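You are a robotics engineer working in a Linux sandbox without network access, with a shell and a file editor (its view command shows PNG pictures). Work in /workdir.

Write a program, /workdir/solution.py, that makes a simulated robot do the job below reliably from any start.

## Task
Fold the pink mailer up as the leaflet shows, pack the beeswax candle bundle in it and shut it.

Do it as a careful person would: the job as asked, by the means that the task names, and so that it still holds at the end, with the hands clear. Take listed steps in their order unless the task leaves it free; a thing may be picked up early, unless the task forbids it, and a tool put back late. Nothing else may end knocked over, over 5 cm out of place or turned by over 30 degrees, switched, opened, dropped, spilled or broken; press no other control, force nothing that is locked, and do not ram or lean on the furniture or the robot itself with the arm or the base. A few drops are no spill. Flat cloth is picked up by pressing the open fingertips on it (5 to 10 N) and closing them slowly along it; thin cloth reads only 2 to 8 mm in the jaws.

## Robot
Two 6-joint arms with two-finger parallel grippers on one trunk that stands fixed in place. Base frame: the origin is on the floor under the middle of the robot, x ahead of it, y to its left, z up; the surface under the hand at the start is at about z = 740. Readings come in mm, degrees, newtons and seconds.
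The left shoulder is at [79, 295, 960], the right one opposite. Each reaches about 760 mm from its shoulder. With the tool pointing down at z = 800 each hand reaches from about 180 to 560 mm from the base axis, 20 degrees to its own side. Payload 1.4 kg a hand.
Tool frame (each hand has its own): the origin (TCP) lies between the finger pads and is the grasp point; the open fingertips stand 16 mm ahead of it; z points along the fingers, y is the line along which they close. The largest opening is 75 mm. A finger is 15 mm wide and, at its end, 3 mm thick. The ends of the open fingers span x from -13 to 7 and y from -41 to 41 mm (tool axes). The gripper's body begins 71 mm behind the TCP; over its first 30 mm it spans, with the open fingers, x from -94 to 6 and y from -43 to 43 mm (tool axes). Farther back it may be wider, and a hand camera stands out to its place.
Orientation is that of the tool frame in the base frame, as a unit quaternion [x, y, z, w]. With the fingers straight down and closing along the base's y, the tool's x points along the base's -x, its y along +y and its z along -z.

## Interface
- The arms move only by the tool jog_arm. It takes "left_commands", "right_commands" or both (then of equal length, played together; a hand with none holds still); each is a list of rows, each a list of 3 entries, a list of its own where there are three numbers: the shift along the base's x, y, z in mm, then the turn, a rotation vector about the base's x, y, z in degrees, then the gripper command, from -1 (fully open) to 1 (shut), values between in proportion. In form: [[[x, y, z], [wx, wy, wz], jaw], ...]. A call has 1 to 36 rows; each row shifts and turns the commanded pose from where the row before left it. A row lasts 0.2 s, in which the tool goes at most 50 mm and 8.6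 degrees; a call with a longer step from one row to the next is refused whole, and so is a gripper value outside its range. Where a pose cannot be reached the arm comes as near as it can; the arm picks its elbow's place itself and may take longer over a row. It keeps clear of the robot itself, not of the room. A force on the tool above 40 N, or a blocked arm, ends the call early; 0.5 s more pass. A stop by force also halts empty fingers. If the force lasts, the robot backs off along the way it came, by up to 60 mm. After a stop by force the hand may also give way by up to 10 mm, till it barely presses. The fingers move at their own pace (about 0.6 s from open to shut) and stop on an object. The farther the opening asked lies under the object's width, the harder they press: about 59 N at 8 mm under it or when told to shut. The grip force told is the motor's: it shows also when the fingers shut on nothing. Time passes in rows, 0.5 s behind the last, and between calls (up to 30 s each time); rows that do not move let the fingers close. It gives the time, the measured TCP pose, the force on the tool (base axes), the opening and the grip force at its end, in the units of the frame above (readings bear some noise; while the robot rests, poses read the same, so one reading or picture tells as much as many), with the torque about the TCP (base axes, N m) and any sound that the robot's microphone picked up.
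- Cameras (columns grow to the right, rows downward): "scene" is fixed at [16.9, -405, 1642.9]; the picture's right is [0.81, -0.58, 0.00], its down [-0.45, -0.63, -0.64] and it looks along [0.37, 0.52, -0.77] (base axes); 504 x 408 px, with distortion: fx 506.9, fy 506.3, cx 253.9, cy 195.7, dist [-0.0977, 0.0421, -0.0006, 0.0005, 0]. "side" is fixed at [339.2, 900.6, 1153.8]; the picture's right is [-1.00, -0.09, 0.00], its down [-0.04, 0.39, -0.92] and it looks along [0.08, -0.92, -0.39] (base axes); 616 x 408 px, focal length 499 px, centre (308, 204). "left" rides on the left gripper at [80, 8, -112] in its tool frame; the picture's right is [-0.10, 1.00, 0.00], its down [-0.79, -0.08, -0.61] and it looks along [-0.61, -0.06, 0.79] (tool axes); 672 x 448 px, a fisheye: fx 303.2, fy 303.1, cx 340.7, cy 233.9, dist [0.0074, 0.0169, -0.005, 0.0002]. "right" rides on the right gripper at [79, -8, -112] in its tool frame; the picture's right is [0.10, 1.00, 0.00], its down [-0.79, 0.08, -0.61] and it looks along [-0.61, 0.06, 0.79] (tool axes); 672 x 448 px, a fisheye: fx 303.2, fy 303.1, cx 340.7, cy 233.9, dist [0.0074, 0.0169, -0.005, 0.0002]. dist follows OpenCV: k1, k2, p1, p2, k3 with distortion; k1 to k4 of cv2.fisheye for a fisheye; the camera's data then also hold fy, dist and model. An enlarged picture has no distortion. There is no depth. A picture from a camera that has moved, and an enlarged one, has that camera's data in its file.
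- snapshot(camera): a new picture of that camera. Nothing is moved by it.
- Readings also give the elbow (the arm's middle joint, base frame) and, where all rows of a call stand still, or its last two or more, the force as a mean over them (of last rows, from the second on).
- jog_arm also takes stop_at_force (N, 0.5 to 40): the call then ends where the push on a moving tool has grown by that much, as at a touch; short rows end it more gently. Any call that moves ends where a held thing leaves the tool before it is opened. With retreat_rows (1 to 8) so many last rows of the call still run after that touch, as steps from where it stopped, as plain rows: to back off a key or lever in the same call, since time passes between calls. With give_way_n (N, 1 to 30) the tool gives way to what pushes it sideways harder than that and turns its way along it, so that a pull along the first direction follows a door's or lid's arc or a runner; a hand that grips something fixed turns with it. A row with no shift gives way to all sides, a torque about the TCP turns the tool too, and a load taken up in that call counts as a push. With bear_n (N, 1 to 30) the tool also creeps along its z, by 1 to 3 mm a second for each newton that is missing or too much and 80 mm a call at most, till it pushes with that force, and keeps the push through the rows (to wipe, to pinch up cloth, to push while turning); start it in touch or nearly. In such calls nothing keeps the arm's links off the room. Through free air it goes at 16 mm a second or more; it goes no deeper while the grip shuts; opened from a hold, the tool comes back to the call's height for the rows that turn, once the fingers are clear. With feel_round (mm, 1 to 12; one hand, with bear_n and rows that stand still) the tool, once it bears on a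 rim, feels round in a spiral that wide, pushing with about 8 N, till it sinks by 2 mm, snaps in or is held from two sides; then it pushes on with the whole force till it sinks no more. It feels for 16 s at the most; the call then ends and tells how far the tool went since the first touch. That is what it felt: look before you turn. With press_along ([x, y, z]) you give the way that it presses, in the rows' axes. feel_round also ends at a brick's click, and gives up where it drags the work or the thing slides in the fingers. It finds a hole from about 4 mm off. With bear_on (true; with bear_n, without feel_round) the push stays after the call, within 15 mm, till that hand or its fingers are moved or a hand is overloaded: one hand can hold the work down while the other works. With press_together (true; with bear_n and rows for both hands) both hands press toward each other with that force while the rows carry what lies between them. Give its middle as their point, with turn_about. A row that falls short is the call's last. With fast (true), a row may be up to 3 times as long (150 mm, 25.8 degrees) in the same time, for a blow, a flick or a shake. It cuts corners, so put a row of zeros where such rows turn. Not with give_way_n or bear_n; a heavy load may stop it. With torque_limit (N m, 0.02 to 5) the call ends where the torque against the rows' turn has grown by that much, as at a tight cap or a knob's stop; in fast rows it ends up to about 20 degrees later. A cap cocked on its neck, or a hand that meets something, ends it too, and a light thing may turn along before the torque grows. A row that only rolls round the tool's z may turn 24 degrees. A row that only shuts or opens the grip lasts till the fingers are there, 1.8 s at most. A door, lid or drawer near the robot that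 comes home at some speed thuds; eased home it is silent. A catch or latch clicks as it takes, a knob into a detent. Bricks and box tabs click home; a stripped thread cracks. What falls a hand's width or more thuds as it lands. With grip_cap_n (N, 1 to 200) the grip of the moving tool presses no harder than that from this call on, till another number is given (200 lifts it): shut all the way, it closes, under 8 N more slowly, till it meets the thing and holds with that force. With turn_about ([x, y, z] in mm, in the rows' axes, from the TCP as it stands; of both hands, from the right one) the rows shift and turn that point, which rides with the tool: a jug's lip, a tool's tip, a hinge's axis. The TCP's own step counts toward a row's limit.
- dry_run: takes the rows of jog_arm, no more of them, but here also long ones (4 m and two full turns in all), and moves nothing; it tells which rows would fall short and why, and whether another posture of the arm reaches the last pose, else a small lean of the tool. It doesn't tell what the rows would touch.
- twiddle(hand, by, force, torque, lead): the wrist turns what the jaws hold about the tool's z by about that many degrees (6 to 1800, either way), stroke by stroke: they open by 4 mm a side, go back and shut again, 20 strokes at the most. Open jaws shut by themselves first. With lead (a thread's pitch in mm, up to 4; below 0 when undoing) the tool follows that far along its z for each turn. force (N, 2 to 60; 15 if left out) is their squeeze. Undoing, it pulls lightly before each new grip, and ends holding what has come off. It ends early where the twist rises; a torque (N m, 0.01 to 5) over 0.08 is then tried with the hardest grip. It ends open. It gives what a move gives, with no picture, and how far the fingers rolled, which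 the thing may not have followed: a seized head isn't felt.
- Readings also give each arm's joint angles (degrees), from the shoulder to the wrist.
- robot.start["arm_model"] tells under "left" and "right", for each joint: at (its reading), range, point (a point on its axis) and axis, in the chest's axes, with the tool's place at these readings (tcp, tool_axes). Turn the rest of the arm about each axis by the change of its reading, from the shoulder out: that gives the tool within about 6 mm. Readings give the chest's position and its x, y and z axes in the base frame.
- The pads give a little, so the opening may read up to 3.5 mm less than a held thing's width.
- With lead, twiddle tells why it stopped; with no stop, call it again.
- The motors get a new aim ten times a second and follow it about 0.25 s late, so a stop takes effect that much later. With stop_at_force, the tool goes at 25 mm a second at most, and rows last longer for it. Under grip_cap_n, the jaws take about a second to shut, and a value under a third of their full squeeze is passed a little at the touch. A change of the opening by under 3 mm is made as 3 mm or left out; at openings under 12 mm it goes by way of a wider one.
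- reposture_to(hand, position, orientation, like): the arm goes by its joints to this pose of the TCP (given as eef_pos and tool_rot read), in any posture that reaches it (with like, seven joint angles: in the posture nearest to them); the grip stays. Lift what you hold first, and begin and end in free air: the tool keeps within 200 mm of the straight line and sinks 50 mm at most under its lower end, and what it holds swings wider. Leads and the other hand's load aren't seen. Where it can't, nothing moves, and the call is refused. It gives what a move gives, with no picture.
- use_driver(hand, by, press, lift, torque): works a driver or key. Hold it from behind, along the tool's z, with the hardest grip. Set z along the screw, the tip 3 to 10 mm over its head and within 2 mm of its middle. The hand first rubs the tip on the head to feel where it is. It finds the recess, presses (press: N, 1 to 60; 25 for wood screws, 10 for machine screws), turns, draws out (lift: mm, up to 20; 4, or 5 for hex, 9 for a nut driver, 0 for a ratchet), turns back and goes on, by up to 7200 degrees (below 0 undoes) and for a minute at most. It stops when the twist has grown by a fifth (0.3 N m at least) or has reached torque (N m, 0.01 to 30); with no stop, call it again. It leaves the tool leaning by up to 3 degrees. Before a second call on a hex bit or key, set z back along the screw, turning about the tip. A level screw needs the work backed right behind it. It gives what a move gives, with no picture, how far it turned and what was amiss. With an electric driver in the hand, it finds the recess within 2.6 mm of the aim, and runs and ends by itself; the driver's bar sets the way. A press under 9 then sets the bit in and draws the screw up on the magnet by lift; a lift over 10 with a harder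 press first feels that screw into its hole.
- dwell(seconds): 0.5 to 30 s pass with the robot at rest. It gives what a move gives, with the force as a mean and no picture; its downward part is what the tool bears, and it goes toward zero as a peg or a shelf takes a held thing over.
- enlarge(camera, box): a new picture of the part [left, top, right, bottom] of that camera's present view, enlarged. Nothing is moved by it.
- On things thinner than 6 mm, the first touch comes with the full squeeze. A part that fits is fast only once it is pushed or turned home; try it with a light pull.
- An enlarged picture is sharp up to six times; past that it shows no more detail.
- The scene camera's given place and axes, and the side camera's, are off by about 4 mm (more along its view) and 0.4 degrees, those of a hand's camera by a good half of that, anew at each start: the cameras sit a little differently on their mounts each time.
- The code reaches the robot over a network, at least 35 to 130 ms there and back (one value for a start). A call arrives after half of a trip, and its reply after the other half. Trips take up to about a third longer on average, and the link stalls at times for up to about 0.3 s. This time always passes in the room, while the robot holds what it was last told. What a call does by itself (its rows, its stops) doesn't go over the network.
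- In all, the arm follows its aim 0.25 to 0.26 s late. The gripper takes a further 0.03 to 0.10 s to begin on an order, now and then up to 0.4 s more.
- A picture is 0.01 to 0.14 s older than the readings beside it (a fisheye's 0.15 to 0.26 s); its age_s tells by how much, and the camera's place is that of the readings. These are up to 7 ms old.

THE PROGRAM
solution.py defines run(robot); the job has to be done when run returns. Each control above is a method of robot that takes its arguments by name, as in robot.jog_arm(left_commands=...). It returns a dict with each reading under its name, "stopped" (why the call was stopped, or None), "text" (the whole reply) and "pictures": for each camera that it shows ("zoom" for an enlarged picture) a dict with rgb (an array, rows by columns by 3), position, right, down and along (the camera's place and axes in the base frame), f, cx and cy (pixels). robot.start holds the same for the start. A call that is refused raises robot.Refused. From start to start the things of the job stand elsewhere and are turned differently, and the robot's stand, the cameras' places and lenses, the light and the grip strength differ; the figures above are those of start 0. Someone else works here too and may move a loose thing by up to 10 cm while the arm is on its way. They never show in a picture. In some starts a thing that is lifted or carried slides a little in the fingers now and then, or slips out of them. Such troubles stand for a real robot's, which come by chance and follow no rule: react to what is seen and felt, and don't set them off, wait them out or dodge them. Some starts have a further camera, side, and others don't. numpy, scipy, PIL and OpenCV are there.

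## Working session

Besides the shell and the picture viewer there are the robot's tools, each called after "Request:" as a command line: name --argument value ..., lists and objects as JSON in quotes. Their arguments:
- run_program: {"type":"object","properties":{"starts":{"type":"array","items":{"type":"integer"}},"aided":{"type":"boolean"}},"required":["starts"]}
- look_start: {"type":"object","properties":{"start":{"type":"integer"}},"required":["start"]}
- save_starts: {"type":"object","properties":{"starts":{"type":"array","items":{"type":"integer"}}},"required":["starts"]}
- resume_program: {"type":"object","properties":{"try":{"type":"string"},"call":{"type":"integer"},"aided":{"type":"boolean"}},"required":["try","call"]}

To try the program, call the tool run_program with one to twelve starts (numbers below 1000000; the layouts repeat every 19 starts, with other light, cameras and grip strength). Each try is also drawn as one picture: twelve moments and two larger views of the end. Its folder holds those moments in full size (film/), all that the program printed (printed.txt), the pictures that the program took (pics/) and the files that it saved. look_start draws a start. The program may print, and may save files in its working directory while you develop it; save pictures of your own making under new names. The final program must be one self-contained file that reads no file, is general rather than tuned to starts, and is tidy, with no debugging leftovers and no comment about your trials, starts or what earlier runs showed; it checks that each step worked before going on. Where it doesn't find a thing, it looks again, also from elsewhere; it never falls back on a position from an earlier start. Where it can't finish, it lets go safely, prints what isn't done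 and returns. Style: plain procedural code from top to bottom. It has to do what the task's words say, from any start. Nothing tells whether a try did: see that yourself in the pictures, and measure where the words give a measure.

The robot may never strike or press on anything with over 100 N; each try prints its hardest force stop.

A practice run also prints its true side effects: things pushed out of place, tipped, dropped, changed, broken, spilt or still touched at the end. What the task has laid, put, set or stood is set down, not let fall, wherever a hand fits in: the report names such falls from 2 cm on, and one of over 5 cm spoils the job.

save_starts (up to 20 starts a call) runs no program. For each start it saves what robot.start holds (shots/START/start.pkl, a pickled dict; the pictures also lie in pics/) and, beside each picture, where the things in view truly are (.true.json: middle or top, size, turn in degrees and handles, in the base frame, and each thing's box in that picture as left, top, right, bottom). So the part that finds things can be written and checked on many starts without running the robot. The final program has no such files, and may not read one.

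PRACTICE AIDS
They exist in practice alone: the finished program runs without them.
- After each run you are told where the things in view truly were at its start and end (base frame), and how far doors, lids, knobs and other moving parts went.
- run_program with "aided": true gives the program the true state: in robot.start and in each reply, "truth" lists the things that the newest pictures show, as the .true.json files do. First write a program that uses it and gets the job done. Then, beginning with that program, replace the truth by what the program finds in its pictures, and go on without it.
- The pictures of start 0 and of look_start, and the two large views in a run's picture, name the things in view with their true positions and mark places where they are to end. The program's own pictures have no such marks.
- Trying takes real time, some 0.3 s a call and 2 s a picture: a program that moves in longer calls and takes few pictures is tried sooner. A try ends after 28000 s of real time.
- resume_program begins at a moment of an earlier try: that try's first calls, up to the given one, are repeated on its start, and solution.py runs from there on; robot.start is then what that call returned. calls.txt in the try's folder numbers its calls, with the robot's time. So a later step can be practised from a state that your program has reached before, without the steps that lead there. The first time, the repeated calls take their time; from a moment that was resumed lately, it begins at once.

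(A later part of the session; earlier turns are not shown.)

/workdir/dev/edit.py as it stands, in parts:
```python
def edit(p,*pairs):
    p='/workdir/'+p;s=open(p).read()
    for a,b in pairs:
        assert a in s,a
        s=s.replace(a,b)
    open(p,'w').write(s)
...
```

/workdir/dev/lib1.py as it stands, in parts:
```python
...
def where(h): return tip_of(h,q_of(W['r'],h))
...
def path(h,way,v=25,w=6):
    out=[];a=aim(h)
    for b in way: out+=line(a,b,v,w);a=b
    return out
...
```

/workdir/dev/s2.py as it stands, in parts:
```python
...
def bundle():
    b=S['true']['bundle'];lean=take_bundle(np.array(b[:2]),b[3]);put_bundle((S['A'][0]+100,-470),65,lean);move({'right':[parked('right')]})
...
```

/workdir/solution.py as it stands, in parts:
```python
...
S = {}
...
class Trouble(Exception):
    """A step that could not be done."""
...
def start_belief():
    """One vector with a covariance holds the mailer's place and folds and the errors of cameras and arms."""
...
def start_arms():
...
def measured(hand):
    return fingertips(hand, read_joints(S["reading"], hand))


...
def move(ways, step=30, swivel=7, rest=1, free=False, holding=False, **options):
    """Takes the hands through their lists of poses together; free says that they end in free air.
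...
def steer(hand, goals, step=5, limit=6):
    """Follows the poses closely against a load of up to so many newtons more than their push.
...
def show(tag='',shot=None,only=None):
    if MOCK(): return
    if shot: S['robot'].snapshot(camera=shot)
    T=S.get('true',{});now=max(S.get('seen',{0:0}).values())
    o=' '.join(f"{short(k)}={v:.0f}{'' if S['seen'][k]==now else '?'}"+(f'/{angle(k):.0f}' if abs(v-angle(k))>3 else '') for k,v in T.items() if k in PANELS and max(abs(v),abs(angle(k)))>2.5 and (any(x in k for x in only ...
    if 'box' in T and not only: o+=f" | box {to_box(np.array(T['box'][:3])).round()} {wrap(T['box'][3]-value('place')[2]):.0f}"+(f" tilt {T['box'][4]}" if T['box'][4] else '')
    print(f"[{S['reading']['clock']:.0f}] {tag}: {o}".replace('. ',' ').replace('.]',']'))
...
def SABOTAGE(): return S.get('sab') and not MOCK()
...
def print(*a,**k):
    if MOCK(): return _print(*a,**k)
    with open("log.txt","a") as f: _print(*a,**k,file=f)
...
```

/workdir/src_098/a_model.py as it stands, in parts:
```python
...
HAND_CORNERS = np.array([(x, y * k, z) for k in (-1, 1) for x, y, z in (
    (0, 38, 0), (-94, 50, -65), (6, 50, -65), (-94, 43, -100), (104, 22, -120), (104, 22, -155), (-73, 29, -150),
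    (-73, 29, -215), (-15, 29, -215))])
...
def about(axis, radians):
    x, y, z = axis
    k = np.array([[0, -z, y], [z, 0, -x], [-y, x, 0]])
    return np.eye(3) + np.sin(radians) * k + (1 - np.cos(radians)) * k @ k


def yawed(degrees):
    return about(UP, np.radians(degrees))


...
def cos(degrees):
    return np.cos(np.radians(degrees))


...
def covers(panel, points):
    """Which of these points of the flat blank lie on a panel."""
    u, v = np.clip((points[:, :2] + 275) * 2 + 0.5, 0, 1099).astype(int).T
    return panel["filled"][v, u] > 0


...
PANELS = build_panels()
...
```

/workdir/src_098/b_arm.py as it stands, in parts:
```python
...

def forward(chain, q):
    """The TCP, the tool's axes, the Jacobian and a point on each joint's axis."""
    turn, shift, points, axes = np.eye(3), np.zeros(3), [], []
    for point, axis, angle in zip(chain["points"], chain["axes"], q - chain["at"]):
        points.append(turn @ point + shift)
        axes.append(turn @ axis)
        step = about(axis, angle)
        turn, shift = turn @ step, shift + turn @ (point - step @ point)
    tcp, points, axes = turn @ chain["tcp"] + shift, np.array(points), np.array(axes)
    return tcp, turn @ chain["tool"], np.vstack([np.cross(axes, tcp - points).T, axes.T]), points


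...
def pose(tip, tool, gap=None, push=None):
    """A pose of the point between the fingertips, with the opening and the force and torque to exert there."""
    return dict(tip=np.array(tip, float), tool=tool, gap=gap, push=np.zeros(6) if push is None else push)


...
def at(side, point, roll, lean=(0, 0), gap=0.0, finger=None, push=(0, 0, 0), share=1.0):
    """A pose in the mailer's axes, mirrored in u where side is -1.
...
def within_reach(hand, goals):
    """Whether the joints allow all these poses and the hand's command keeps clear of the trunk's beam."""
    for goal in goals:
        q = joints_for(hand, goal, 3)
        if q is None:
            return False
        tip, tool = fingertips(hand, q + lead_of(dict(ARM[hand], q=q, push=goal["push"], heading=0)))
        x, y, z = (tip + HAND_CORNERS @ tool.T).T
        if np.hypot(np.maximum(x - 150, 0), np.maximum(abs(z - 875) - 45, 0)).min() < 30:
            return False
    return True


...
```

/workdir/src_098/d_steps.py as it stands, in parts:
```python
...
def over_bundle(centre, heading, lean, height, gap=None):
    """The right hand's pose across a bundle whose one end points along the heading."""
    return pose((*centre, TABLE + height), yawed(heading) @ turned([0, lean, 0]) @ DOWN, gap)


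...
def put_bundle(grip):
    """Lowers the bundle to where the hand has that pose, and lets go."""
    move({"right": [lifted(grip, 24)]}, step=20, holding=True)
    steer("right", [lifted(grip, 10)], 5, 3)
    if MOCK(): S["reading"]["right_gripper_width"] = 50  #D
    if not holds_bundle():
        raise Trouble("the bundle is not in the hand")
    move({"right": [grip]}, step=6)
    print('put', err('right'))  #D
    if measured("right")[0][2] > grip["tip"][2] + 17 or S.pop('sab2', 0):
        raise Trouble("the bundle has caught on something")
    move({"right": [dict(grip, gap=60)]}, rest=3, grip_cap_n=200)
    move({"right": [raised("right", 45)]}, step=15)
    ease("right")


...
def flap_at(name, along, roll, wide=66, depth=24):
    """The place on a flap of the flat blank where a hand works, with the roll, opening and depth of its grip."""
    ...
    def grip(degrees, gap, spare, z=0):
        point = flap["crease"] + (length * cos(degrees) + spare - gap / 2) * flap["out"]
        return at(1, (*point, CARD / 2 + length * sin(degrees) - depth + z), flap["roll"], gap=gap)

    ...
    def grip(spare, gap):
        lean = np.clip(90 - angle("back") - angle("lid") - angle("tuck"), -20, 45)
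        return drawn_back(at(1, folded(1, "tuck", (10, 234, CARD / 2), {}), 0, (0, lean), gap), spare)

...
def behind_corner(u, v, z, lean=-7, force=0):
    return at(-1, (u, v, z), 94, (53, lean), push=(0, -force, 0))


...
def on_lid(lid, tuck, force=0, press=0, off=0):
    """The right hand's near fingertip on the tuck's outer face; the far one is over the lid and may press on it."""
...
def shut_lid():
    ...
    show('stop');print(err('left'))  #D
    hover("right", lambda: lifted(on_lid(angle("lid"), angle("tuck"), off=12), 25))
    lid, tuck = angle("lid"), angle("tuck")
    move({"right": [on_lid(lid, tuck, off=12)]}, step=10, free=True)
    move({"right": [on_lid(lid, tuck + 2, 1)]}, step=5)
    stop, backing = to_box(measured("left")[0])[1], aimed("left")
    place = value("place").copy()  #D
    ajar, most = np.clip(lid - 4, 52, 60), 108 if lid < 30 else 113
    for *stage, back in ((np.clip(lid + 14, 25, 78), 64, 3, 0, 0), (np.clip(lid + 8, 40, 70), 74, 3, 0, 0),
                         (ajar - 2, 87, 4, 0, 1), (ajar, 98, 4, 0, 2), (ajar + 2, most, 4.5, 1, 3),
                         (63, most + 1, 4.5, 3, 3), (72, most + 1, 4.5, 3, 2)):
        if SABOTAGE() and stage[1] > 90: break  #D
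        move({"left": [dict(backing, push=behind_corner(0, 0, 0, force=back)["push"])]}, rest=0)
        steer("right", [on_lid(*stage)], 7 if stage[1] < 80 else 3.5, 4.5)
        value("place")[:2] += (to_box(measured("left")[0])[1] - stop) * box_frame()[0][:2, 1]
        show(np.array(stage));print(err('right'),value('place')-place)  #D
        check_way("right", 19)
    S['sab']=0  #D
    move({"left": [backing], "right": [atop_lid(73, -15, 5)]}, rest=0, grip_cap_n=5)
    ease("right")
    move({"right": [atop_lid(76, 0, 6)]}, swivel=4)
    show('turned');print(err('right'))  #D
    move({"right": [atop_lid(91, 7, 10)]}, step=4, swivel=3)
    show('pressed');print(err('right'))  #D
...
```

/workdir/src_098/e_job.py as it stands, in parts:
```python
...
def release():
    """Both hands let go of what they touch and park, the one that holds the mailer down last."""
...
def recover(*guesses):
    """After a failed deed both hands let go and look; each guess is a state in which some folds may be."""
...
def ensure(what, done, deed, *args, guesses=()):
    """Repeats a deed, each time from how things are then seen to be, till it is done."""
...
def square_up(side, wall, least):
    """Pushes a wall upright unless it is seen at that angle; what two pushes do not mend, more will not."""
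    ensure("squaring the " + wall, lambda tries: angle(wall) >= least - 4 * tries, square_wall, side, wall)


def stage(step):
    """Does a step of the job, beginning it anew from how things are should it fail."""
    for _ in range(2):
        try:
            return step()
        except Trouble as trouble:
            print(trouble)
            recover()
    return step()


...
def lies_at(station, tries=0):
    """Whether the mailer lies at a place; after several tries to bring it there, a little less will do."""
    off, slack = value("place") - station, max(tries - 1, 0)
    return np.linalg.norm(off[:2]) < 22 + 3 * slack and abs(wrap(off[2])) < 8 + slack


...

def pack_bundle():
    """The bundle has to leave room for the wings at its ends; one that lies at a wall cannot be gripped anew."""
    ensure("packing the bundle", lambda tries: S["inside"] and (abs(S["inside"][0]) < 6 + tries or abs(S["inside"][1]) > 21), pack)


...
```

```bash
cd /workdir; python3 - <<'E'
import sys;sys.path.insert(0,'dev')
from edit import *
edit('src/d_steps.py',
("""    if measured("right")[0][2] > grip["tip"][2] + 17 or S.pop('sab2', 0):
""","""    if S.pop('sab2', 0): raise Trouble('sabotage')  #D
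    if measured("right")[0][2] > grip["tip"][2] + 17:
"""),
("""    for *stage, back in ((np.clip(lid + 14, 25, 78), 64, 3, 0, 0), (np.clip(lid + 8, 40, 70), 74, 3, 0, 0),
                         (ajar - 2, 87, 4, 0, 1), (ajar, 98, 4, 0, 2), (ajar + 2, most, 4.5, 1, 3),
                         (63, most + 1, 4.5, 3, 3), (72, most + 1, 4.5, 3, 2)):
        if SABOTAGE() and stage[1] > 90: break  #D
        move({"left": [dict(backing, push=behind_corner(0, 0, 0, force=back)["push"])]}, rest=0)
        steer("right", [on_lid(*stage)], 7 if stage[1] < 80 else 3.5, 4.5)
""","""    for lid, tuck, force, press, back in (
            (np.clip(lid + 14, 25, 78), 64, 3, 0, 0), (np.clip(lid + 8, 40, 70), 74, 3, 0, 0), (ajar - 2, 87, 4, 0, 1),
            (ajar, 98, 4, 0, 2), (ajar + 2, most, 4.5, 1, 3), (63, most + 1, 4.5, 3, 3), (72, most + 1, 4.5, 3, 2)):
        if SABOTAGE() and tuck > 90: break  #D
        move({"left": [dict(backing, push=behind_corner(0, 0, 0, force=back)["push"])]}, rest=0)
        steer("right", [on_lid(lid, tuck, force, press)], 7 if tuck < 80 else 3.5, 4.5)
"""),
("show(np.array(stage));","show(np.array([lid,tuck,force,press]));"))
edit('src/e_job.py',
('''    """Pushes a wall upright unless it is seen at that angle; what two pushes do not mend, more will not."""''',
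 '''    """Pushes a wall upright unless it is seen at that angle or, once pushed, at a little less."""'''),
('''def stage(step):''','''def stage(step, *args):'''),
('''            return step()
        except Trouble as trouble:
            print(trouble)
            recover()
    return step()''','''            return step(*args)
        except Trouble as trouble:
            print(trouble)
            recover()
    return step(*args)'''))
E
cat > src/z_run.py <<'E'


def run(robot):
    S.clear()
    S.update(robot=robot, reading=robot.start, hold=None, inside=False, shut=False)
    start_belief()
    start_arms()
    steps = [("finding the mailer", find_mailer),
             ("viewing the blank with both hands", calibrate),
             ("laying the bundle aside", clear_bundle),
             ("bringing the blank within reach", bring_blank),
             ("viewing the blank in its new place", calibrate),
             ("raising the front wall", raise_front),
             ("raising the back wall", raise_back),
             ("turning the mailer", turn_mailer),
             ("folding the ears in", fold_ears),
             ("locking the right wall", lock_side, 1),
             ("locking the left wall", lock_side, -1),
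             ("folding the lid's wings and tuck", fold_lid_flaps),
             ("packing the bundle", pack_bundle),
             ("shutting the lid", close_mailer)]
    for k, (_, step, *args) in enumerate(steps):
        try:
            stage(step, *args)
        except (Trouble, robot.Refused) as trouble:
            release()
            print(f"Gave up: {trouble}. Not done: {'; '.join(what for what, *_ in steps[k:])}.")
            return
    print("The mailer is folded, packed and shut.")
E
cat > src/head.txt <<'E'
"""Folds a roll-end mailer from its flat blank, packs a candle bundle in it and shuts it.

A model of the mailer (panels and creases) is fitted to the cameras' pictures before and after each deed, together
with the errors of the arms and cameras. Each fold is bent well past its angle, since card springs back.

Lengths are in mm, angles in degrees, forces in newtons. The mailer's axes start in the middle of its base:
u runs to its right, v toward its lid, z up. A fold's angle is 0 in the flat blank and 90 in the shut mailer.
"""
E
cat > final.sh <<'E'
#!/bin/bash
# builds the final solution.py (no dev lines) and lists unused names
cd /workdir; python3 - <<'P'
import glob,re,ast
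parts=[open('src/head.txt').read().rstrip('\n')+'\n']
for f in sorted(glob.glob('src/[a-z]_*.py')):
    t=''.join(l for l in open(f) if not l.rstrip().endswith('#D')).strip('\n')
    parts.append(t+'\n\n\n')
src=''.join(parts).rstrip('\n')+'\n'
open('solution.py','w').write(src)
T=ast.parse(src)
import builtins
top={n.name for n in T.body if isinstance(n,(ast.FunctionDef,ast.ClassDef))}|{t.id for n in T.body if isinstance(n,ast.Assign) for t in n.targets}|{(a.asname or a.name) for n in T.body if isinstance(n,(ast.Import,ast.ImportFrom)) for a in n.names}
used={n.id for n in ast.walk(T) if isinstance(n,ast.Name) and isinstance(n.ctx,ast.Load)}
print('unused top:',top-used-{'run'})
for f in T.body:
    if isinstance(f,ast.FunctionDef):
        st={n.id for n in ast.walk(f) if isinstance(n,ast.Name) and isinstance(n.ctx,ast.Store)}|{n.arg for n in ast.walk(f) if isinstance(n,ast.arg)}|{n.name for n in ast.walk(f) if isinstance(n,(ast.FunctionDef,ast.ExceptHandler)) and n is not f and n.name}
        ld={n.id for n in ast.walk(f) if isinstance(n,ast.Name) and isinstance(n.ctx,ast.Load)}
        if st-ld-{'_'}: print('unused in',f.name,st-ld-{'_'})
        if ld-st-top-set(dir(builtins)): print('UNDEFINED in',f.name,ld-st-top-set(dir(builtins)))
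        if st&top: print('shadow in',f.name,st&top)
L=src.split('\n');print(len(L),'lines; over 120:',[i+1 for i,l in enumerate(L) if len(l)>120])
P
E
chmod +x final.sh; ./final.sh; grep -n "truth\|MOCK\|show(\|S\['" solution.py | head
```

```text
unused top: set()
shadow in forward {'angle'}
unused in within_reach {'y'}
1901 lines; over 120: [589, 607, 636, 968, 1023, 1035, 1200, 1341, 1775, 1831, 1866]
```

```bash
cd /workdir; for n in 589 607 636 968 1023 1035 1200 1341 1775 1831 1866; do sed -n ${n}p solution.py; done
```

```text
            depth = np.where(covers(PANELS[name], start + far[:, None] * ways) & (far > 0), np.minimum(depth, far), depth)
    points, across, band, cut, panel = parts[:, :3], parts[:, 3:6], parts[:, 6:7], parts[:, 7] > 0, parts[:, 8].astype(int)
    return steps[best] + 0.25 * np.clip((before - after) / np.minimum(before - 2 * top + after, -1e-6), -1, 1), peak.any(1)
    return at(1, (*(flap["crease"] - inset * out), z), flap["roll"], -tilt * out, gap, -out, (*-inward * out, -press), share)
    return heading, lean - np.clip((np.hypot(centre[0] - 60, centre[1] + 300) - 430) / 3, 0, 30) * cos(heading - outward)
    return [over_bundle(bundle["centre"] + part * back, heading, lean, height, 75) for part, height in ((1, 85), (0, 50), (0, 8))]
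    return [pose(grip["tip"] + part * (end - grip["tip"]), yawed(part * turn) @ grip["tool"]) for part in np.linspace(0, 1, 7)]
    stances = dict(wall=((-33, -8), 10, (-35, -12)), wing=((-25, -8), -10, (-25, -9)), tuck=((-22, -12), -15, (-34, -10)))
            views = [pose((np.clip(x, 330, 390), k * (max(k * y, -40) + nearer), z), tool, 75) for nearer in (0, 40, 80, 120)]
    ensure("turning the mailer", lambda tries: lies_at(S["facing"], tries), carry, "left", flap_at("front", 25, 0), S["facing"])
    ensure("packing the bundle", lambda tries: S["inside"] and (abs(S["inside"][0]) < 6 + tries or abs(S["inside"][1]) > 21), pack)
```

```bash
cd /workdir; python3 - <<'E'
import sys;sys.path.insert(0,'dev')
from edit import *
edit('src/a_model.py',
("""    for point, axis, angle in zip(chain["points"], chain["axes"], q - chain["at"]):""","""    for point, axis, change in zip(chain["points"], chain["axes"], q - chain["at"]):"""),
("step = about(axis, angle)","step = about(axis, change)")) if 'def forward' in open('src/a_model.py').read() else edit('src/b_arm.py',
("""    for point, axis, angle in zip(chain["points"], chain["axes"], q - chain["at"]):""","""    for point, axis, change in zip(chain["points"], chain["axes"], q - chain["at"]):"""),
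("step = about(axis, angle)","step = about(axis, change)"))
edit('src/b_arm.py',("x, y, z = (tip + HAND_CORNERS","x, _, z = (tip + HAND_CORNERS"))
edit('src/c_vision.py',
("""            depth = np.where(covers(PANELS[name], start + far[:, None] * ways) & (far > 0), np.minimum(depth, far), depth)
""","""            meets = covers(PANELS[name], start + far[:, None] * ways) & (far > 0)
            depth = np.where(meets, np.minimum(depth, far), depth)
"""),
("""    points, across, band, cut, panel = parts[:, :3], parts[:, 3:6], parts[:, 6:7], parts[:, 7] > 0, parts[:, 8].astype(int)
""","""    points, across, band = parts[:, :3], parts[:, 3:6], parts[:, 6:7]
    cut, panel = parts[:, 7] > 0, parts[:, 8].astype(int)
"""),
("""    return steps[best] + 0.25 * np.clip((before - after) / np.minimum(before - 2 * top + after, -1e-6), -1, 1), peak.any(1)
""","""    between = np.clip((before - after) / np.minimum(before - 2 * top + after, -1e-6), -1, 1)
    return steps[best] + 0.25 * between, peak.any(1)
"""))
edit('src/d_steps.py',
("""    return at(1, (*(flap["crease"] - inset * out), z), flap["roll"], -tilt * out, gap, -out, (*-inward * out, -press), share)
""","""    point = (*(flap["crease"] - inset * out), z)
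    return at(1, point, flap["roll"], -tilt * out, gap, -out, (*-inward * out, -press), share)
"""),
("""    return heading, lean - np.clip((np.hypot(centre[0] - 60, centre[1] + 300) - 430) / 3, 0, 30) * cos(heading - outward)
""","""    stretch = np.clip((np.hypot(centre[0] - 60, centre[1] + 300) - 430) / 3, 0, 30)
    return heading, lean - stretch * cos(heading - outward)
"""),
("""    return [over_bundle(bundle["centre"] + part * back, heading, lean, height, 75) for part, height in ((1, 85), (0, 50), (0, 8))]
""","""    return [over_bundle(bundle["centre"] + part * back, heading, lean, height, 75)
            for part, height in ((1, 85), (0, 50), (0, 8))]
"""),
("""    return [pose(grip["tip"] + part * (end - grip["tip"]), yawed(part * turn) @ grip["tool"]) for part in np.linspace(0, 1, 7)]
""","""    return [pose(grip["tip"] + part * (end - grip["tip"]), yawed(part * turn) @ grip["tool"])
            for part in np.linspace(0, 1, 7)]
"""),
("""    stances = dict(wall=((-33, -8), 10, (-35, -12)), wing=((-25, -8), -10, (-25, -9)), tuck=((-22, -12), -15, (-34, -10)))
""","""    stances = dict(wall=((-33, -8), 10, (-35, -12)), wing=((-25, -8), -10, (-25, -9)),
                   tuck=((-22, -12), -15, (-34, -10)))
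"""))
edit('src/e_job.py',
("""            views = [pose((np.clip(x, 330, 390), k * (max(k * y, -40) + nearer), z), tool, 75) for nearer in (0, 40, 80, 120)]
""","""            views = [pose((np.clip(x, 330, 390), k * (max(k * y, -40) + nearer), z), tool, 75)
                     for nearer in (0, 40, 80, 120)]
"""),
("""    ensure("turning the mailer", lambda tries: lies_at(S["facing"], tries), carry, "left", flap_at("front", 25, 0), S["facing"])
""","""    ensure("turning the mailer", lambda tries: lies_at(S["facing"], tries),
           carry, "left", flap_at("front", 25, 0), S["facing"])
"""),
('''def pack_bundle():
    """The bundle has to leave room for the wings at its ends; one that lies at a wall cannot be gripped anew."""
    ensure("packing the bundle", lambda tries: S["inside"] and (abs(S["inside"][0]) < 6 + tries or abs(S["inside"][1]) > 21), pack)
''','''def is_packed(tries):
    """The bundle has to leave room for the wings at its ends; one that lies at a wall cannot be gripped anew."""
    return S["inside"] and (abs(S["inside"][0]) < 6 + tries or abs(S["inside"][1]) > 21)


def pack_bundle():
    ensure("packing the bundle", is_packed, pack)
'''))
E
./mk.sh s1.py | tail -3 | cut -c1-200; ./final.sh; cp solution.py final_099.py; cp -r src src_099
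```

```text
fold_lid_flaps: l front 4 tip[-22 -12  2]@[-79 -59 54]; l lid 1 tip[-58 42 100]@[-86 50 114]; l left wing 0 tip[-113  58 100]@[-120  53 111]; r lid 0 tip[ 55 110 140]@[ 83 51 156]; r tuck 0 tip[ 55 46
pack_bundle: l front 4 tip[-22 -12  2]@[-79 -59 55]; r front 4 tip[ 0 7 11]@[ 24 -50 54]
close_mailer: l back 0 tip[-74 62 26]@[-81 56 38]; l left back ear 1 tip[-74 62 26]@[-90 55 50]; l left outer 0 tip[-74 62 26]@[-96 56 42]; l left top 3 tip[-74 62 26]@[-92 55 52]; l left inner 3 tip[
unused top: set()
1915 lines; over 120: []
```

Request:
run_program --starts '[95,96,99,100,102,104,105,109,110,111,112,113]'

```text
start 95: the program ran to its end; ended at 1052 s after 638 calls; force stops 0; side effects: none; picture: runs/099_start95/film.png
truly, at the start (base frame, mm): pink mailer middle [445.0, 175.0, 741.0], turned -23.0 degrees; beeswax candle bundle middle [310.0, -59.0, 757.0], turned -157.0 degrees; pink mailer inside top [447.0, 179.0, 743.0], turned -23.0 degrees; pink mailer left outer wall middle [333.0, 223.0, 741.0], turned to -0.0 degrees (shut 90.0, open 0.0); pink mailer left wall top middle [307.0, 234.0, 741.0], turned to 0.0 degrees (shut 90.0, open 0.0); pink mailer left inner wall middle [281.0, 245.0, 741.0], turned to 0.0 degrees (shut 90.0, open 0.0); pink mailer left front ear middle [308.0, 149.0, 741.0], turned to -0.0 degrees (shut 90.0, open 0.0); pink mailer left back ear middle [369.0, 292.0, 741.0], turned to 0.0 degrees (shut 90.0, open 0.0); pink mailer front wall middle [414.0, 102.0, 741.0], turned to 0.0 degrees (shut 90.0, open 0.0); pink mailer back wall middle [476.0, 248.0, 741.0], turned to -0.0 degrees (shut 90.0, open 0.0); pink mailer left lid wing middle [413.0, 361.0, 741.0], turned to 0.0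 degrees (shut 90.0, open 0.0); pink mailer lid middle [507.0, 320.0, 741.0], turned to -0.0 degrees (shut 90.0, open 0.0); pink mailer right outer wall middle [557.0, 127.0, 741.0], turned to -0.0 degrees (shut 90.0, open 0.0); pink mailer right front ear middle [521.0, 58.0, 741.0], turned to -0.0 degrees (shut 90.0, open 0.0); pink mailer right back ear middle [582.0, 202.0, 741.0], turned to 0.0 degrees (shut 90.0, open 0.0); pink mailer tuck flap middle [536.0, 388.0, 741.0], turned to -0.0 degrees (shut 90.0, open 0.0)
truly, at the end (base frame, mm): pink mailer middle [386.0, -2.0, 741.0], turned -88.0 degrees; beeswax candle bundle middle [396.0, -8.0, 760.0], turned -90.0 degrees; pink mailer inside top [390.0, -1.0, 743.0], turned -88.0 degrees; pink mailer right wall top middle [390.0, -94.0, 793.0], turned to 84.5 degrees (shut 90.0, open 0.0); pink mailer right front ear middle [359.0, -95.0, 766.0], turned to 89.5 degrees (shut 90.0, open 0.0); pink mailer right outer wall middle [390.0, -98.0, 767.0], turned to 89.5 degrees (shut 90.0, open 0.0); pink mailer right inner wall middle [389.0, -90.0, 768.0], turned to 94.7 degrees (shut 90.0, open 0.0); pink mailer right lid wing middle [390.0, -86.0, 772.0], turned to 88.8 degrees (shut 90.0, open 0.0); pink mailer right back ear middle [420.0, -93.0, 765.0], turned to 89.5 degrees (shut 90.0, open 0.0); pink mailer left wall top middle [382.0, 91.0, 793.0], turned to 86.1 degrees (shut 90.0, open 0.0); pink mailer left front ear middle [351.0, 90.0, 766.0], turned to 89.5 degrees (shut 90.0, open 0.0); pink mailer left outer wall middle [382.0, 94.0, 767.0], turned to 89.4 degrees (shut 90.0, open 0.0); pink mailer left inner wall middle [382.0, 87.0, 768.0], turned to 93.1 degrees (shut 90.0, open 0.0);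 pink mailer left lid wing middle [383.0, 83.0, 772.0], turned to 90.9 degrees (shut 90.0, open 0.0); pink mailer left back ear middle [412.0, 92.0, 765.0], turned to 89.5 degrees (shut 90.0, open 0.0); pink mailer front wall middle [332.0, -4.0, 767.0], turned to 89.4 degrees (shut 90.0, open 0.0)
truly, parts that move: pink mailer left outer wall turns from 90 (shut) to 0 (open) degrees: -0 at the start, -0.1 to 90.5 on the way, 89.4 at the end; pink mailer left wall top turns from 90 (shut) to 0 (open) degrees: 0 at the start, -0.1 to 105.9 on the way, 86.1 at the end; pink mailer left inner wall turns from 90 (shut) to 0 (open) degrees: 0 at the start, -1.6 to 111.7 on the way, 93.1 at the end; pink mailer left front ear turns from 90 (shut) to 0 (open) degrees: -0 at the start, -27.8 to 146.7 on the way, 89.5 at the end; pink mailer left back ear turns from 90 (shut) to 0 (open) degrees: 0 at the start, -7.7 to 144.9 on the way, 89.5 at the end; pink mailer front wall turns from 90 (shut) to 0 (open) degrees: 0 at the start, 0 to 148 on the way, 89.4 at the end; pink mailer back wall turns from 90 (shut) to 0 (open) degrees: -0 at the start, -0.1 to 139.8 on the way, 91 at the end; pink mailer left lid wing turns from 90 (shut) to 0 (open) degrees: 0 at the start, -1.4 to 155 on the way, 90.9 at the end
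The mailer is folded, packed and shut.

start 96: the program ran to its end; ended at 1235 s after 759 calls; force stops 1, the hardest at 40 N; side effects: none; picture: runs/099_start96/film.png
truly, at the start (base frame, mm): pink mailer middle [233.0, 217.0, 741.0], turned -117.0 degrees; beeswax candle bundle middle [247.0, -105.0, 757.0], turned -52.0 degrees; pink mailer inside top [236.0, 215.0, 743.0], turned -117.0 degrees; pink mailer left wall top middle [302.0, 351.0, 741.0], turned to 0.0 degrees (shut 90.0, open 0.0); pink mailer left front ear middle [216.0, 356.0, 741.0], turned to -0.0 degrees (shut 90.0, open 0.0); pink mailer left inner wall middle [315.0, 376.0, 741.0], turned to 0.0 degrees (shut 90.0, open 0.0); pink mailer right back ear middle [249.0, 78.0, 741.0], turned to 0.0 degrees (shut 90.0, open 0.0); pink mailer left outer wall middle [288.0, 325.0, 741.0], turned to -0.0 degrees (shut 90.0, open 0.0); pink mailer right lid wing middle [327.0, 53.0, 741.0], turned to 0.0 degrees (shut 90.0, open 0.0); pink mailer right wall top middle [164.0, 83.0, 741.0], turned to 0.0 degrees (shut 90.0, open 0.0); pink mailer right inner wall middle [151.0, 58.0, 741.0], turned to 0.0 degrees (shut 90.0, open 0.0); pink mailer right outer wall middle [177.0, 109.0, 741.0], turned to -0.0 degrees (shut 90.0, open 0.0); pink mailer left back ear middle [355.0, 284.0, 741.0], turned to 0.0 degrees (shut 90.0, open 0.0); pink mailer back wall middle [304.0, 181.0, 741.0], turned to -0.0 degrees (shut 90.0, open 0.0); pink mailer lid middle [373.0, 145.0, 741.0], turned to -0.0 degrees (shut 90.0, open 0.0); pink mailer front wall middle [162.0, 253.0, 741.0], turned to 0.0 degrees (shut 90.0, open 0.0)
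truly, at the end (base frame, mm): pink mailer middle [383.0, 8.0, 741.0], turned -88.0 degrees; beeswax candle bundle middle [394.0, 8.0, 760.0], turned 88.0 degrees; pink mailer inside top [387.0, 8.0, 743.0], turned -88.0 degrees; pink mailer right wall top middle [386.0, -84.0, 793.0], turned to 83.3 degrees (shut 90.0, open 0.0); pink mailer right front ear middle [355.0, -85.0, 766.0], turned to 89.5 degrees (shut 90.0, open 0.0); pink mailer right outer wall middle [386.0, -88.0, 767.0], turned to 89.5 degrees (shut 90.0, open 0.0); pink mailer right inner wall middle [386.0, -81.0, 768.0], turned to 95.8 degrees (shut 90.0, open 0.0); pink mailer right lid wing middle [386.0, -76.0, 772.0], turned to 91.1 degrees (shut 90.0, open 0.0); pink mailer right back ear middle [416.0, -83.0, 765.0], turned to 89.5 degrees (shut 90.0, open 0.0); pink mailer left wall top middle [381.0, 101.0, 793.0], turned to 84.8 degrees (shut 90.0, open 0.0); pink mailer left front ear middle [350.0, 100.0, 766.0], turned to 89.5 degrees (shut 90.0, open 0.0); pink mailer left outer wall middle [380.0, 104.0, 767.0], turned to 89.5 degrees (shut 90.0, open 0.0); pink mailer left inner wall middle [381.0, 97.0, 768.0], turned to 94.3 degrees (shut 90.0, open 0.0); pink mailer left lid wing middle [381.0, 93.0, 772.0], turned to 88.8 degrees (shut 90.0, open 0.0); pink mailer left back ear middle [411.0, 102.0, 765.0], turned to 89.5 degrees (shut 90.0, open 0.0); pink mailer lid middle [384.0, 8.0, 790.0], turned to 91.5 degrees (shut 90.0, open 0.0)
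truly, parts that move: pink mailer left wall top turns from 90 (shut) to 0 (open) degrees: 0 at the start, -0.5 to 108.9 on the way, 84.8 at the end; pink mailer left front ear turns from 90 (shut) to 0 (open) degrees: -0 at the start, -25.9 to 144.6 on the way, 89.5 at the end; pink mailer left inner wall turns from 90 (shut) to 0 (open) degrees: 0 at the start, -1.6 to 111.9 on the way, 94.3 at the end; pink mailer right back ear turns from 90 (shut) to 0 (open) degrees: 0 at the start, -7.2 to 142.7 on the way, 89.5 at the end; pink mailer left outer wall turns from 90 (shut) to 0 (open) degrees: -0 at the start, -0 to 90.5 on the way, 89.5 at the end; pink mailer right lid wing turns from 90 (shut) to 0 (open) degrees: 0 at the start, -0.1 to 155.2 on the way, 91.1 at the end; pink mailer right wall top turns from 90 (shut) to 0 (open) degrees: 0 at the start, -0.1 to 92.9 on the way, 83.3 at the end; pink mailer right inner wall turns from 90 (shut) to 0 (open) degrees: 0 at the start, -1.6 to 110.5 on the way, 95.8 at the end
The mailer is folded, packed and shut.

start 99: the program ran to its end; ended at 1200 s after 697 calls; force stops 2, the hardest at 40 N; side effects: none; picture: runs/099_start99/film.png
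truly, at the start (base frame, mm): pink mailer middle [276.0, 292.0, 741.0], turned -75.0 degrees; beeswax candle bundle middle [374.0, -53.0, 757.0], turned -25.0 degrees; pink mailer inside top [280.0, 293.0, 743.0], turned -75.0 degrees; pink mailer front wall middle [199.0, 272.0, 741.0], turned to 0.0 degrees (shut 90.0, open 0.0); pink mailer left outer wall middle [245.0, 409.0, 741.0], turned to -0.0 degrees (shut 90.0, open 0.0); pink mailer left front ear middle [171.0, 384.0, 741.0], turned to -0.0 degrees (shut 90.0, open 0.0); pink mailer back wall middle [353.0, 312.0, 741.0], turned to -0.0 degrees (shut 90.0, open 0.0); pink mailer left wall top middle [238.0, 437.0, 741.0], turned to 0.0 degrees (shut 90.0, open 0.0); pink mailer left back ear middle [322.0, 424.0, 741.0], turned to 0.0 degrees (shut 90.0, open 0.0); pink mailer right front ear middle [230.0, 160.0, 741.0], turned to -0.0 degrees (shut 90.0, open 0.0); pink mailer right outer wall middle [307.0, 174.0, 741.0], turned to -0.0 degrees (shut 90.0, open 0.0); pink mailer left inner wall middle [231.0, 465.0, 741.0], turned to 0.0 degrees (shut 90.0, open 0.0); pink mailer right back ear middle [381.0, 199.0, 741.0], turned to 0.0 degrees (shut 90.0, open 0.0); pink mailer right wall top middle [314.0, 146.0, 741.0], turned to 0.0 degrees (shut 90.0, open 0.0); pink mailer lid middle [428.0, 332.0, 741.0], turned to -0.0 degrees (shut 90.0, open 0.0); pink mailer left lid wing middle [404.0, 431.0, 741.0], turned to 0.0 degrees (shut 90.0, open 0.0)
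truly, at the end (base frame, mm): pink mailer middle [383.0, 1.0, 741.0], turned -87.0 degrees; beeswax candle bundle middle [395.0, -1.0, 760.0], turned 90.0 degrees; pink mailer inside top [387.0, 1.0, 743.0], turned -87.0 degrees; pink mailer right wall top middle [388.0, -91.0, 793.0], turned to 83.7 degrees (shut 90.0, open 0.0); pink mailer right front ear middle [357.0, -93.0, 766.0], turned to 89.5 degrees (shut 90.0, open 0.0); pink mailer right outer wall middle [388.0, -95.0, 767.0], turned to 89.5 degrees (shut 90.0, open 0.0); pink mailer right inner wall middle [388.0, -88.0, 768.0], turned to 95.5 degrees (shut 90.0, open 0.0); pink mailer right lid wing middle [388.0, -84.0, 772.0], turned to 88.8 degrees (shut 90.0, open 0.0); pink mailer right back ear middle [418.0, -89.0, 765.0], turned to 89.5 degrees (shut 90.0, open 0.0); pink mailer left wall top middle [377.0, 94.0, 793.0], turned to 85.4 degrees (shut 90.0, open 0.0); pink mailer left front ear middle [347.0, 92.0, 766.0], turned to 89.5 degrees (shut 90.0, open 0.0); pink mailer left outer wall middle [377.0, 97.0, 767.0], turned to 89.5 degrees (shut 90.0, open 0.0); pink mailer left inner wall middle [377.0, 90.0, 768.0], turned to 93.8 degrees (shut 90.0, open 0.0); pink mailer left lid wing middle [378.0, 86.0, 772.0], turned to 89.0 degrees (shut 90.0, open 0.0); pink mailer left back ear middle [407.0, 95.0, 765.0], turned to 89.5 degrees (shut 90.0, open 0.0); pink mailer front wall middle [328.0, -2.0, 767.0], turned to 89.5 degrees (shut 90.0, open 0.0)
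truly, parts that move: pink mailer front wall turns from 90 (shut) to 0 (open) degrees: 0 at the start, 0 to 146.5 on the way, 89.5 at the end; pink mailer left outer wall turns from 90 (shut) to 0 (open) degrees: -0 at the start, -0 to 90.5 on the way, 89.5 at the end; pink mailer left front ear turns from 90 (shut) to 0 (open) degrees: -0 at the start, -23.7 to 143.8 on the way, 89.5 at the end; pink mailer back wall turns from 90 (shut) to 0 (open) degrees: -0 at the start, -0.2 to 139.6 on the way, 91 at the end; pink mailer left wall top turns from 90 (shut) to 0 (open) degrees: 0 at the start, -0.2 to 111.1 on the way, 85.4 at the end; pink mailer left back ear turns from 90 (shut) to 0 (open) degrees: 0 at the start, -7.3 to 144.6 on the way, 89.5 at the end; pink mailer right front ear turns from 90 (shut) to 0 (open) degrees: -0 at the start, -23.7 to 145.2 on the way, 89.5 at the end; pink mailer right outer wall turns from 90 (shut) to 0 (open) degrees: -0 at the start, -0 to 90.5 on the way, 89.5 at the end
folding the front: a move ended early: stopped in row 1 (left hand): the force on the tool passed its limit at 40 N (the readings are from after the stop); the commanded pose is now the measured one
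folding the front: a move ended early: stopped in row 1 (left hand): the force on the tool passed its limit at 40 N (the readings are from after the stop); the commanded pose is now the measured one
The mailer is folded, packed and shut.

start 100: the program ran to its end; ended at 1187 s after 717 calls; force stops 0; side effects: none; picture: runs/099_start100/film.png
truly, at the start (base frame, mm): pink mailer middle [352.0, 92.0, 741.0], turned -106.0 degrees; beeswax candle bundle middle [448.0, -173.0, 757.0], turned 26.0 degrees; pink mailer inside top [356.0, 91.0, 743.0], turned -106.0 degrees; pink mailer left outer wall middle [386.0, 209.0, 741.0], turned to -0.0 degrees (shut 90.0, open 0.0); pink mailer left wall top middle [394.0, 237.0, 741.0], turned to 0.0 degrees (shut 90.0, open 0.0); pink mailer left front ear middle [310.0, 225.0, 741.0], turned to -0.0 degrees (shut 90.0, open 0.0); pink mailer left back ear middle [460.0, 182.0, 741.0], turned to 0.0 degrees (shut 90.0, open 0.0); pink mailer front wall middle [276.0, 114.0, 741.0], turned to 0.0 degrees (shut 90.0, open 0.0); pink mailer left inner wall middle [402.0, 264.0, 741.0], turned to 0.0 degrees (shut 90.0, open 0.0); pink mailer back wall middle [429.0, 70.0, 741.0], turned to -0.0 degrees (shut 90.0, open 0.0); pink mailer left lid wing middle [533.0, 147.0, 741.0], turned to 0.0 degrees (shut 90.0, open 0.0); pink mailer lid middle [504.0, 48.0, 741.0], turned to -0.0 degrees (shut 90.0, open 0.0); pink mailer right outer wall middle [319.0, -25.0, 741.0], turned to -0.0 degrees (shut 90.0, open 0.0); pink mailer right front ear middle [245.0, 3.0, 741.0], turned to -0.0 degrees (shut 90.0, open 0.0); pink mailer right back ear middle [395.0, -41.0, 741.0], turned to 0.0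 degrees (shut 90.0, open 0.0); pink mailer right wall top middle [311.0, -52.0, 741.0], turned to 0.0 degrees (shut 90.0, open 0.0)
truly, at the end (base frame, mm): pink mailer middle [393.0, 5.0, 741.0], turned -85.0 degrees; beeswax candle bundle middle [403.0, 9.0, 760.0], turned 92.0 degrees; pink mailer inside top [397.0, 5.0, 743.0], turned -85.0 degrees; pink mailer right wall top middle [400.0, -87.0, 793.0], turned to 83.7 degrees (shut 90.0, open 0.0); pink mailer right front ear middle [370.0, -90.0, 766.0], turned to 89.5 degrees (shut 90.0, open 0.0); pink mailer right outer wall middle [401.0, -91.0, 767.0], turned to 89.5 degrees (shut 90.0, open 0.0); pink mailer right inner wall middle [400.0, -83.0, 768.0], turned to 95.4 degrees (shut 90.0, open 0.0); pink mailer right lid wing middle [400.0, -79.0, 772.0], turned to 88.8 degrees (shut 90.0, open 0.0); pink mailer right back ear middle [430.0, -85.0, 765.0], turned to 89.5 degrees (shut 90.0, open 0.0); pink mailer left wall top middle [385.0, 98.0, 793.0], turned to 84.2 degrees (shut 90.0, open 0.0); pink mailer left outer wall middle [385.0, 101.0, 767.0], turned to 89.5 degrees (shut 90.0, open 0.0); pink mailer left front ear middle [354.0, 95.0, 766.0], turned to 89.5 degrees (shut 90.0, open 0.0); pink mailer left inner wall middle [385.0, 94.0, 768.0], turned to 95.0 degrees (shut 90.0, open 0.0); pink mailer left lid wing middle [386.0, 90.0, 772.0], turned to 88.8 degrees (shut 90.0, open 0.0); pink mailer left back ear middle [415.0, 100.0, 765.0], turned to 89.5 degrees (shut 90.0, open 0.0); pink mailer front wall middle [338.0, 1.0, 767.0], turned to 89.2 degrees (shut 90.0, open 0.0)
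truly, parts that move: pink mailer left outer wall turns from 90 (shut) to 0 (open) degrees: -0 at the start, -0.1 to 90.5 on the way, 89.5 at the end; pink mailer left wall top turns from 90 (shut) to 0 (open) degrees: 0 at the start, -0.2 to 110.7 on the way, 84.2 at the end; pink mailer left front ear turns from 90 (shut) to 0 (open) degrees: -0 at the start, -27.8 to 144.5 on the way, 89.5 at the end; pink mailer left back ear turns from 90 (shut) to 0 (open) degrees: 0 at the start, -7.6 to 146.2 on the way, 89.5 at the end; pink mailer front wall turns from 90 (shut) to 0 (open) degrees: 0 at the start, 0 to 147.9 on the way, 89.2 at the end; pink mailer left inner wall turns from 90 (shut) to 0 (open) degrees: 0 at the start, -0.3 to 110.8 on the way, 95 at the end; pink mailer back wall turns from 90 (shut) to 0 (open) degrees: -0 at the start, -0.1 to 139.7 on the way, 91.3 at the end; pink mailer left lid wing turns from 90 (shut) to 0 (open) degrees: 0 at the start, -0.6 to 149 on the way, 88.8 at the end
The mailer is folded, packed and shut.

start 102: the program ran to its end; ended at 1188 s after 720 calls; force stops 0; side effects: none; picture: runs/099_start102/film.png
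truly, at the start (base frame, mm): pink mailer middle [303.0, -69.0, 741.0], turned -13.0 degrees; beeswax candle bundle middle [368.0, -263.0, 757.0], turned -169.0 degrees; pink mailer inside top [304.0, -65.0, 743.0], turned -13.0 degrees; pink mailer back wall middle [321.0, 8.0, 741.0], turned to -0.0 degrees (shut 90.0, open 0.0); pink mailer left back ear middle [208.0, 33.0, 741.0], turned to 0.0 degrees (shut 90.0, open 0.0); pink mailer lid middle [338.0, 84.0, 741.0], turned to -0.0 degrees (shut 90.0, open 0.0); pink mailer left lid wing middle [238.0, 109.0, 741.0], turned to 0.0 degrees (shut 90.0, open 0.0); pink mailer left outer wall middle [184.0, -42.0, 741.0], turned to -0.0 degrees (shut 90.0, open 0.0); pink mailer left wall top middle [156.0, -35.0, 741.0], turned to -0.0 degrees (shut 90.0, open 0.0); pink mailer tuck flap middle [355.0, 157.0, 741.0], turned to -0.0 degrees (shut 90.0, open 0.0); pink mailer left inner wall middle [129.0, -29.0, 741.0], turned to -0.0 degrees (shut 90.0, open 0.0); pink mailer right lid wing middle [439.0, 62.0, 741.0], turned to 0.0 degrees (shut 90.0, open 0.0); pink mailer right back ear middle [433.0, -19.0, 741.0], turned to 0.0 degrees (shut 90.0, open 0.0); pink mailer front wall middle [285.0, -146.0, 741.0], turned to 0.0 degrees (shut 90.0, open 0.0); pink mailer right front ear middle [398.0, -171.0, 741.0], turned to -0.0 degrees (shut 90.0, open 0.0); pink mailer left front ear middle [172.0, -119.0, 741.0], turned to -0.0 degrees (shut 90.0, open 0.0)
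truly, at the end (base frame, mm): pink mailer middle [384.0, 5.0, 741.0], turned -88.0 degrees; beeswax candle bundle middle [395.0, -2.0, 760.0], turned -90.0 degrees; pink mailer right wall top middle [388.0, -87.0, 793.0], turned to 84.9 degrees (shut 90.0, open 0.0); pink mailer right front ear middle [357.0, -89.0, 766.0], turned to 89.5 degrees (shut 90.0, open 0.0); pink mailer right outer wall middle [388.0, -91.0, 767.0], turned to 89.5 degrees (shut 90.0, open 0.0); pink mailer right inner wall middle [387.0, -84.0, 768.0], turned to 94.3 degrees (shut 90.0, open 0.0); pink mailer right lid wing middle [387.0, -80.0, 772.0], turned to 88.8 degrees (shut 90.0, open 0.0); pink mailer right back ear middle [418.0, -86.0, 765.0], turned to 89.5 degrees (shut 90.0, open 0.0); pink mailer left wall top middle [380.0, 98.0, 793.0], turned to 85.9 degrees (shut 90.0, open 0.0); pink mailer left front ear middle [349.0, 97.0, 766.0], turned to 89.5 degrees (shut 90.0, open 0.0); pink mailer left outer wall middle [380.0, 101.0, 767.0], turned to 89.4 degrees (shut 90.0, open 0.0); pink mailer left inner wall middle [380.0, 94.0, 768.0], turned to 93.3 degrees (shut 90.0, open 0.0); pink mailer left lid wing middle [381.0, 90.0, 772.0], turned to 90.0 degrees (shut 90.0, open 0.0); pink mailer left back ear middle [410.0, 99.0, 765.0], turned to 89.5 degrees (shut 90.0, open 0.0); pink mailer lid middle [384.0, 5.0, 790.0], turned to 91.4 degrees (shut 90.0, open 0.0); pink mailer front wall middle [330.0, 3.0, 767.0], turned to 89.3 degrees (shut 90.0, open 0.0)
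truly, parts that move: pink mailer back wall turns from 90 (shut) to 0 (open) degrees: -0 at the start, -0.1 to 139.6 on the way, 91.1 at the end; pink mailer left back ear turns from 90 (shut) to 0 (open) degrees: 0 at the start, -7.3 to 144.4 on the way, 89.5 at the end; pink mailer lid turns from 90 (shut) to 0 (open) degrees: -0 at the start, -39.5 to 91.4 on the way, 91.4 at the end; pink mailer left lid wing turns from 90 (shut) to 0 (open) degrees: 0 at the start, 0 to 153.3 on the way, 90 at the end; pink mailer left outer wall turns from 90 (shut) to 0 (open) degrees: -0 at the start, -0 to 90.5 on the way, 89.4 at the end; pink mailer left wall top turns from 90 (shut) to 0 (open) degrees: -0 at the start, -0.5 to 107.3 on the way, 85.9 at the end; pink mailer tuck flap turns from 90 (shut) to 0 (open) degrees: -0 at the start, -45.6 to 114.3 on the way, 88.1 at the end; pink mailer left inner wall turns from 90 (shut) to 0 (open) degrees: -0 at the start, -1.6 to 112.6 on the way, 93.3 at the end
The mailer is folded, packed and shut.

start 104: the program ran to its end; ended at 1806 s after 853 calls; force stops 5, the hardest at 40 N; side effects: none; picture: runs/099_start104/film.png
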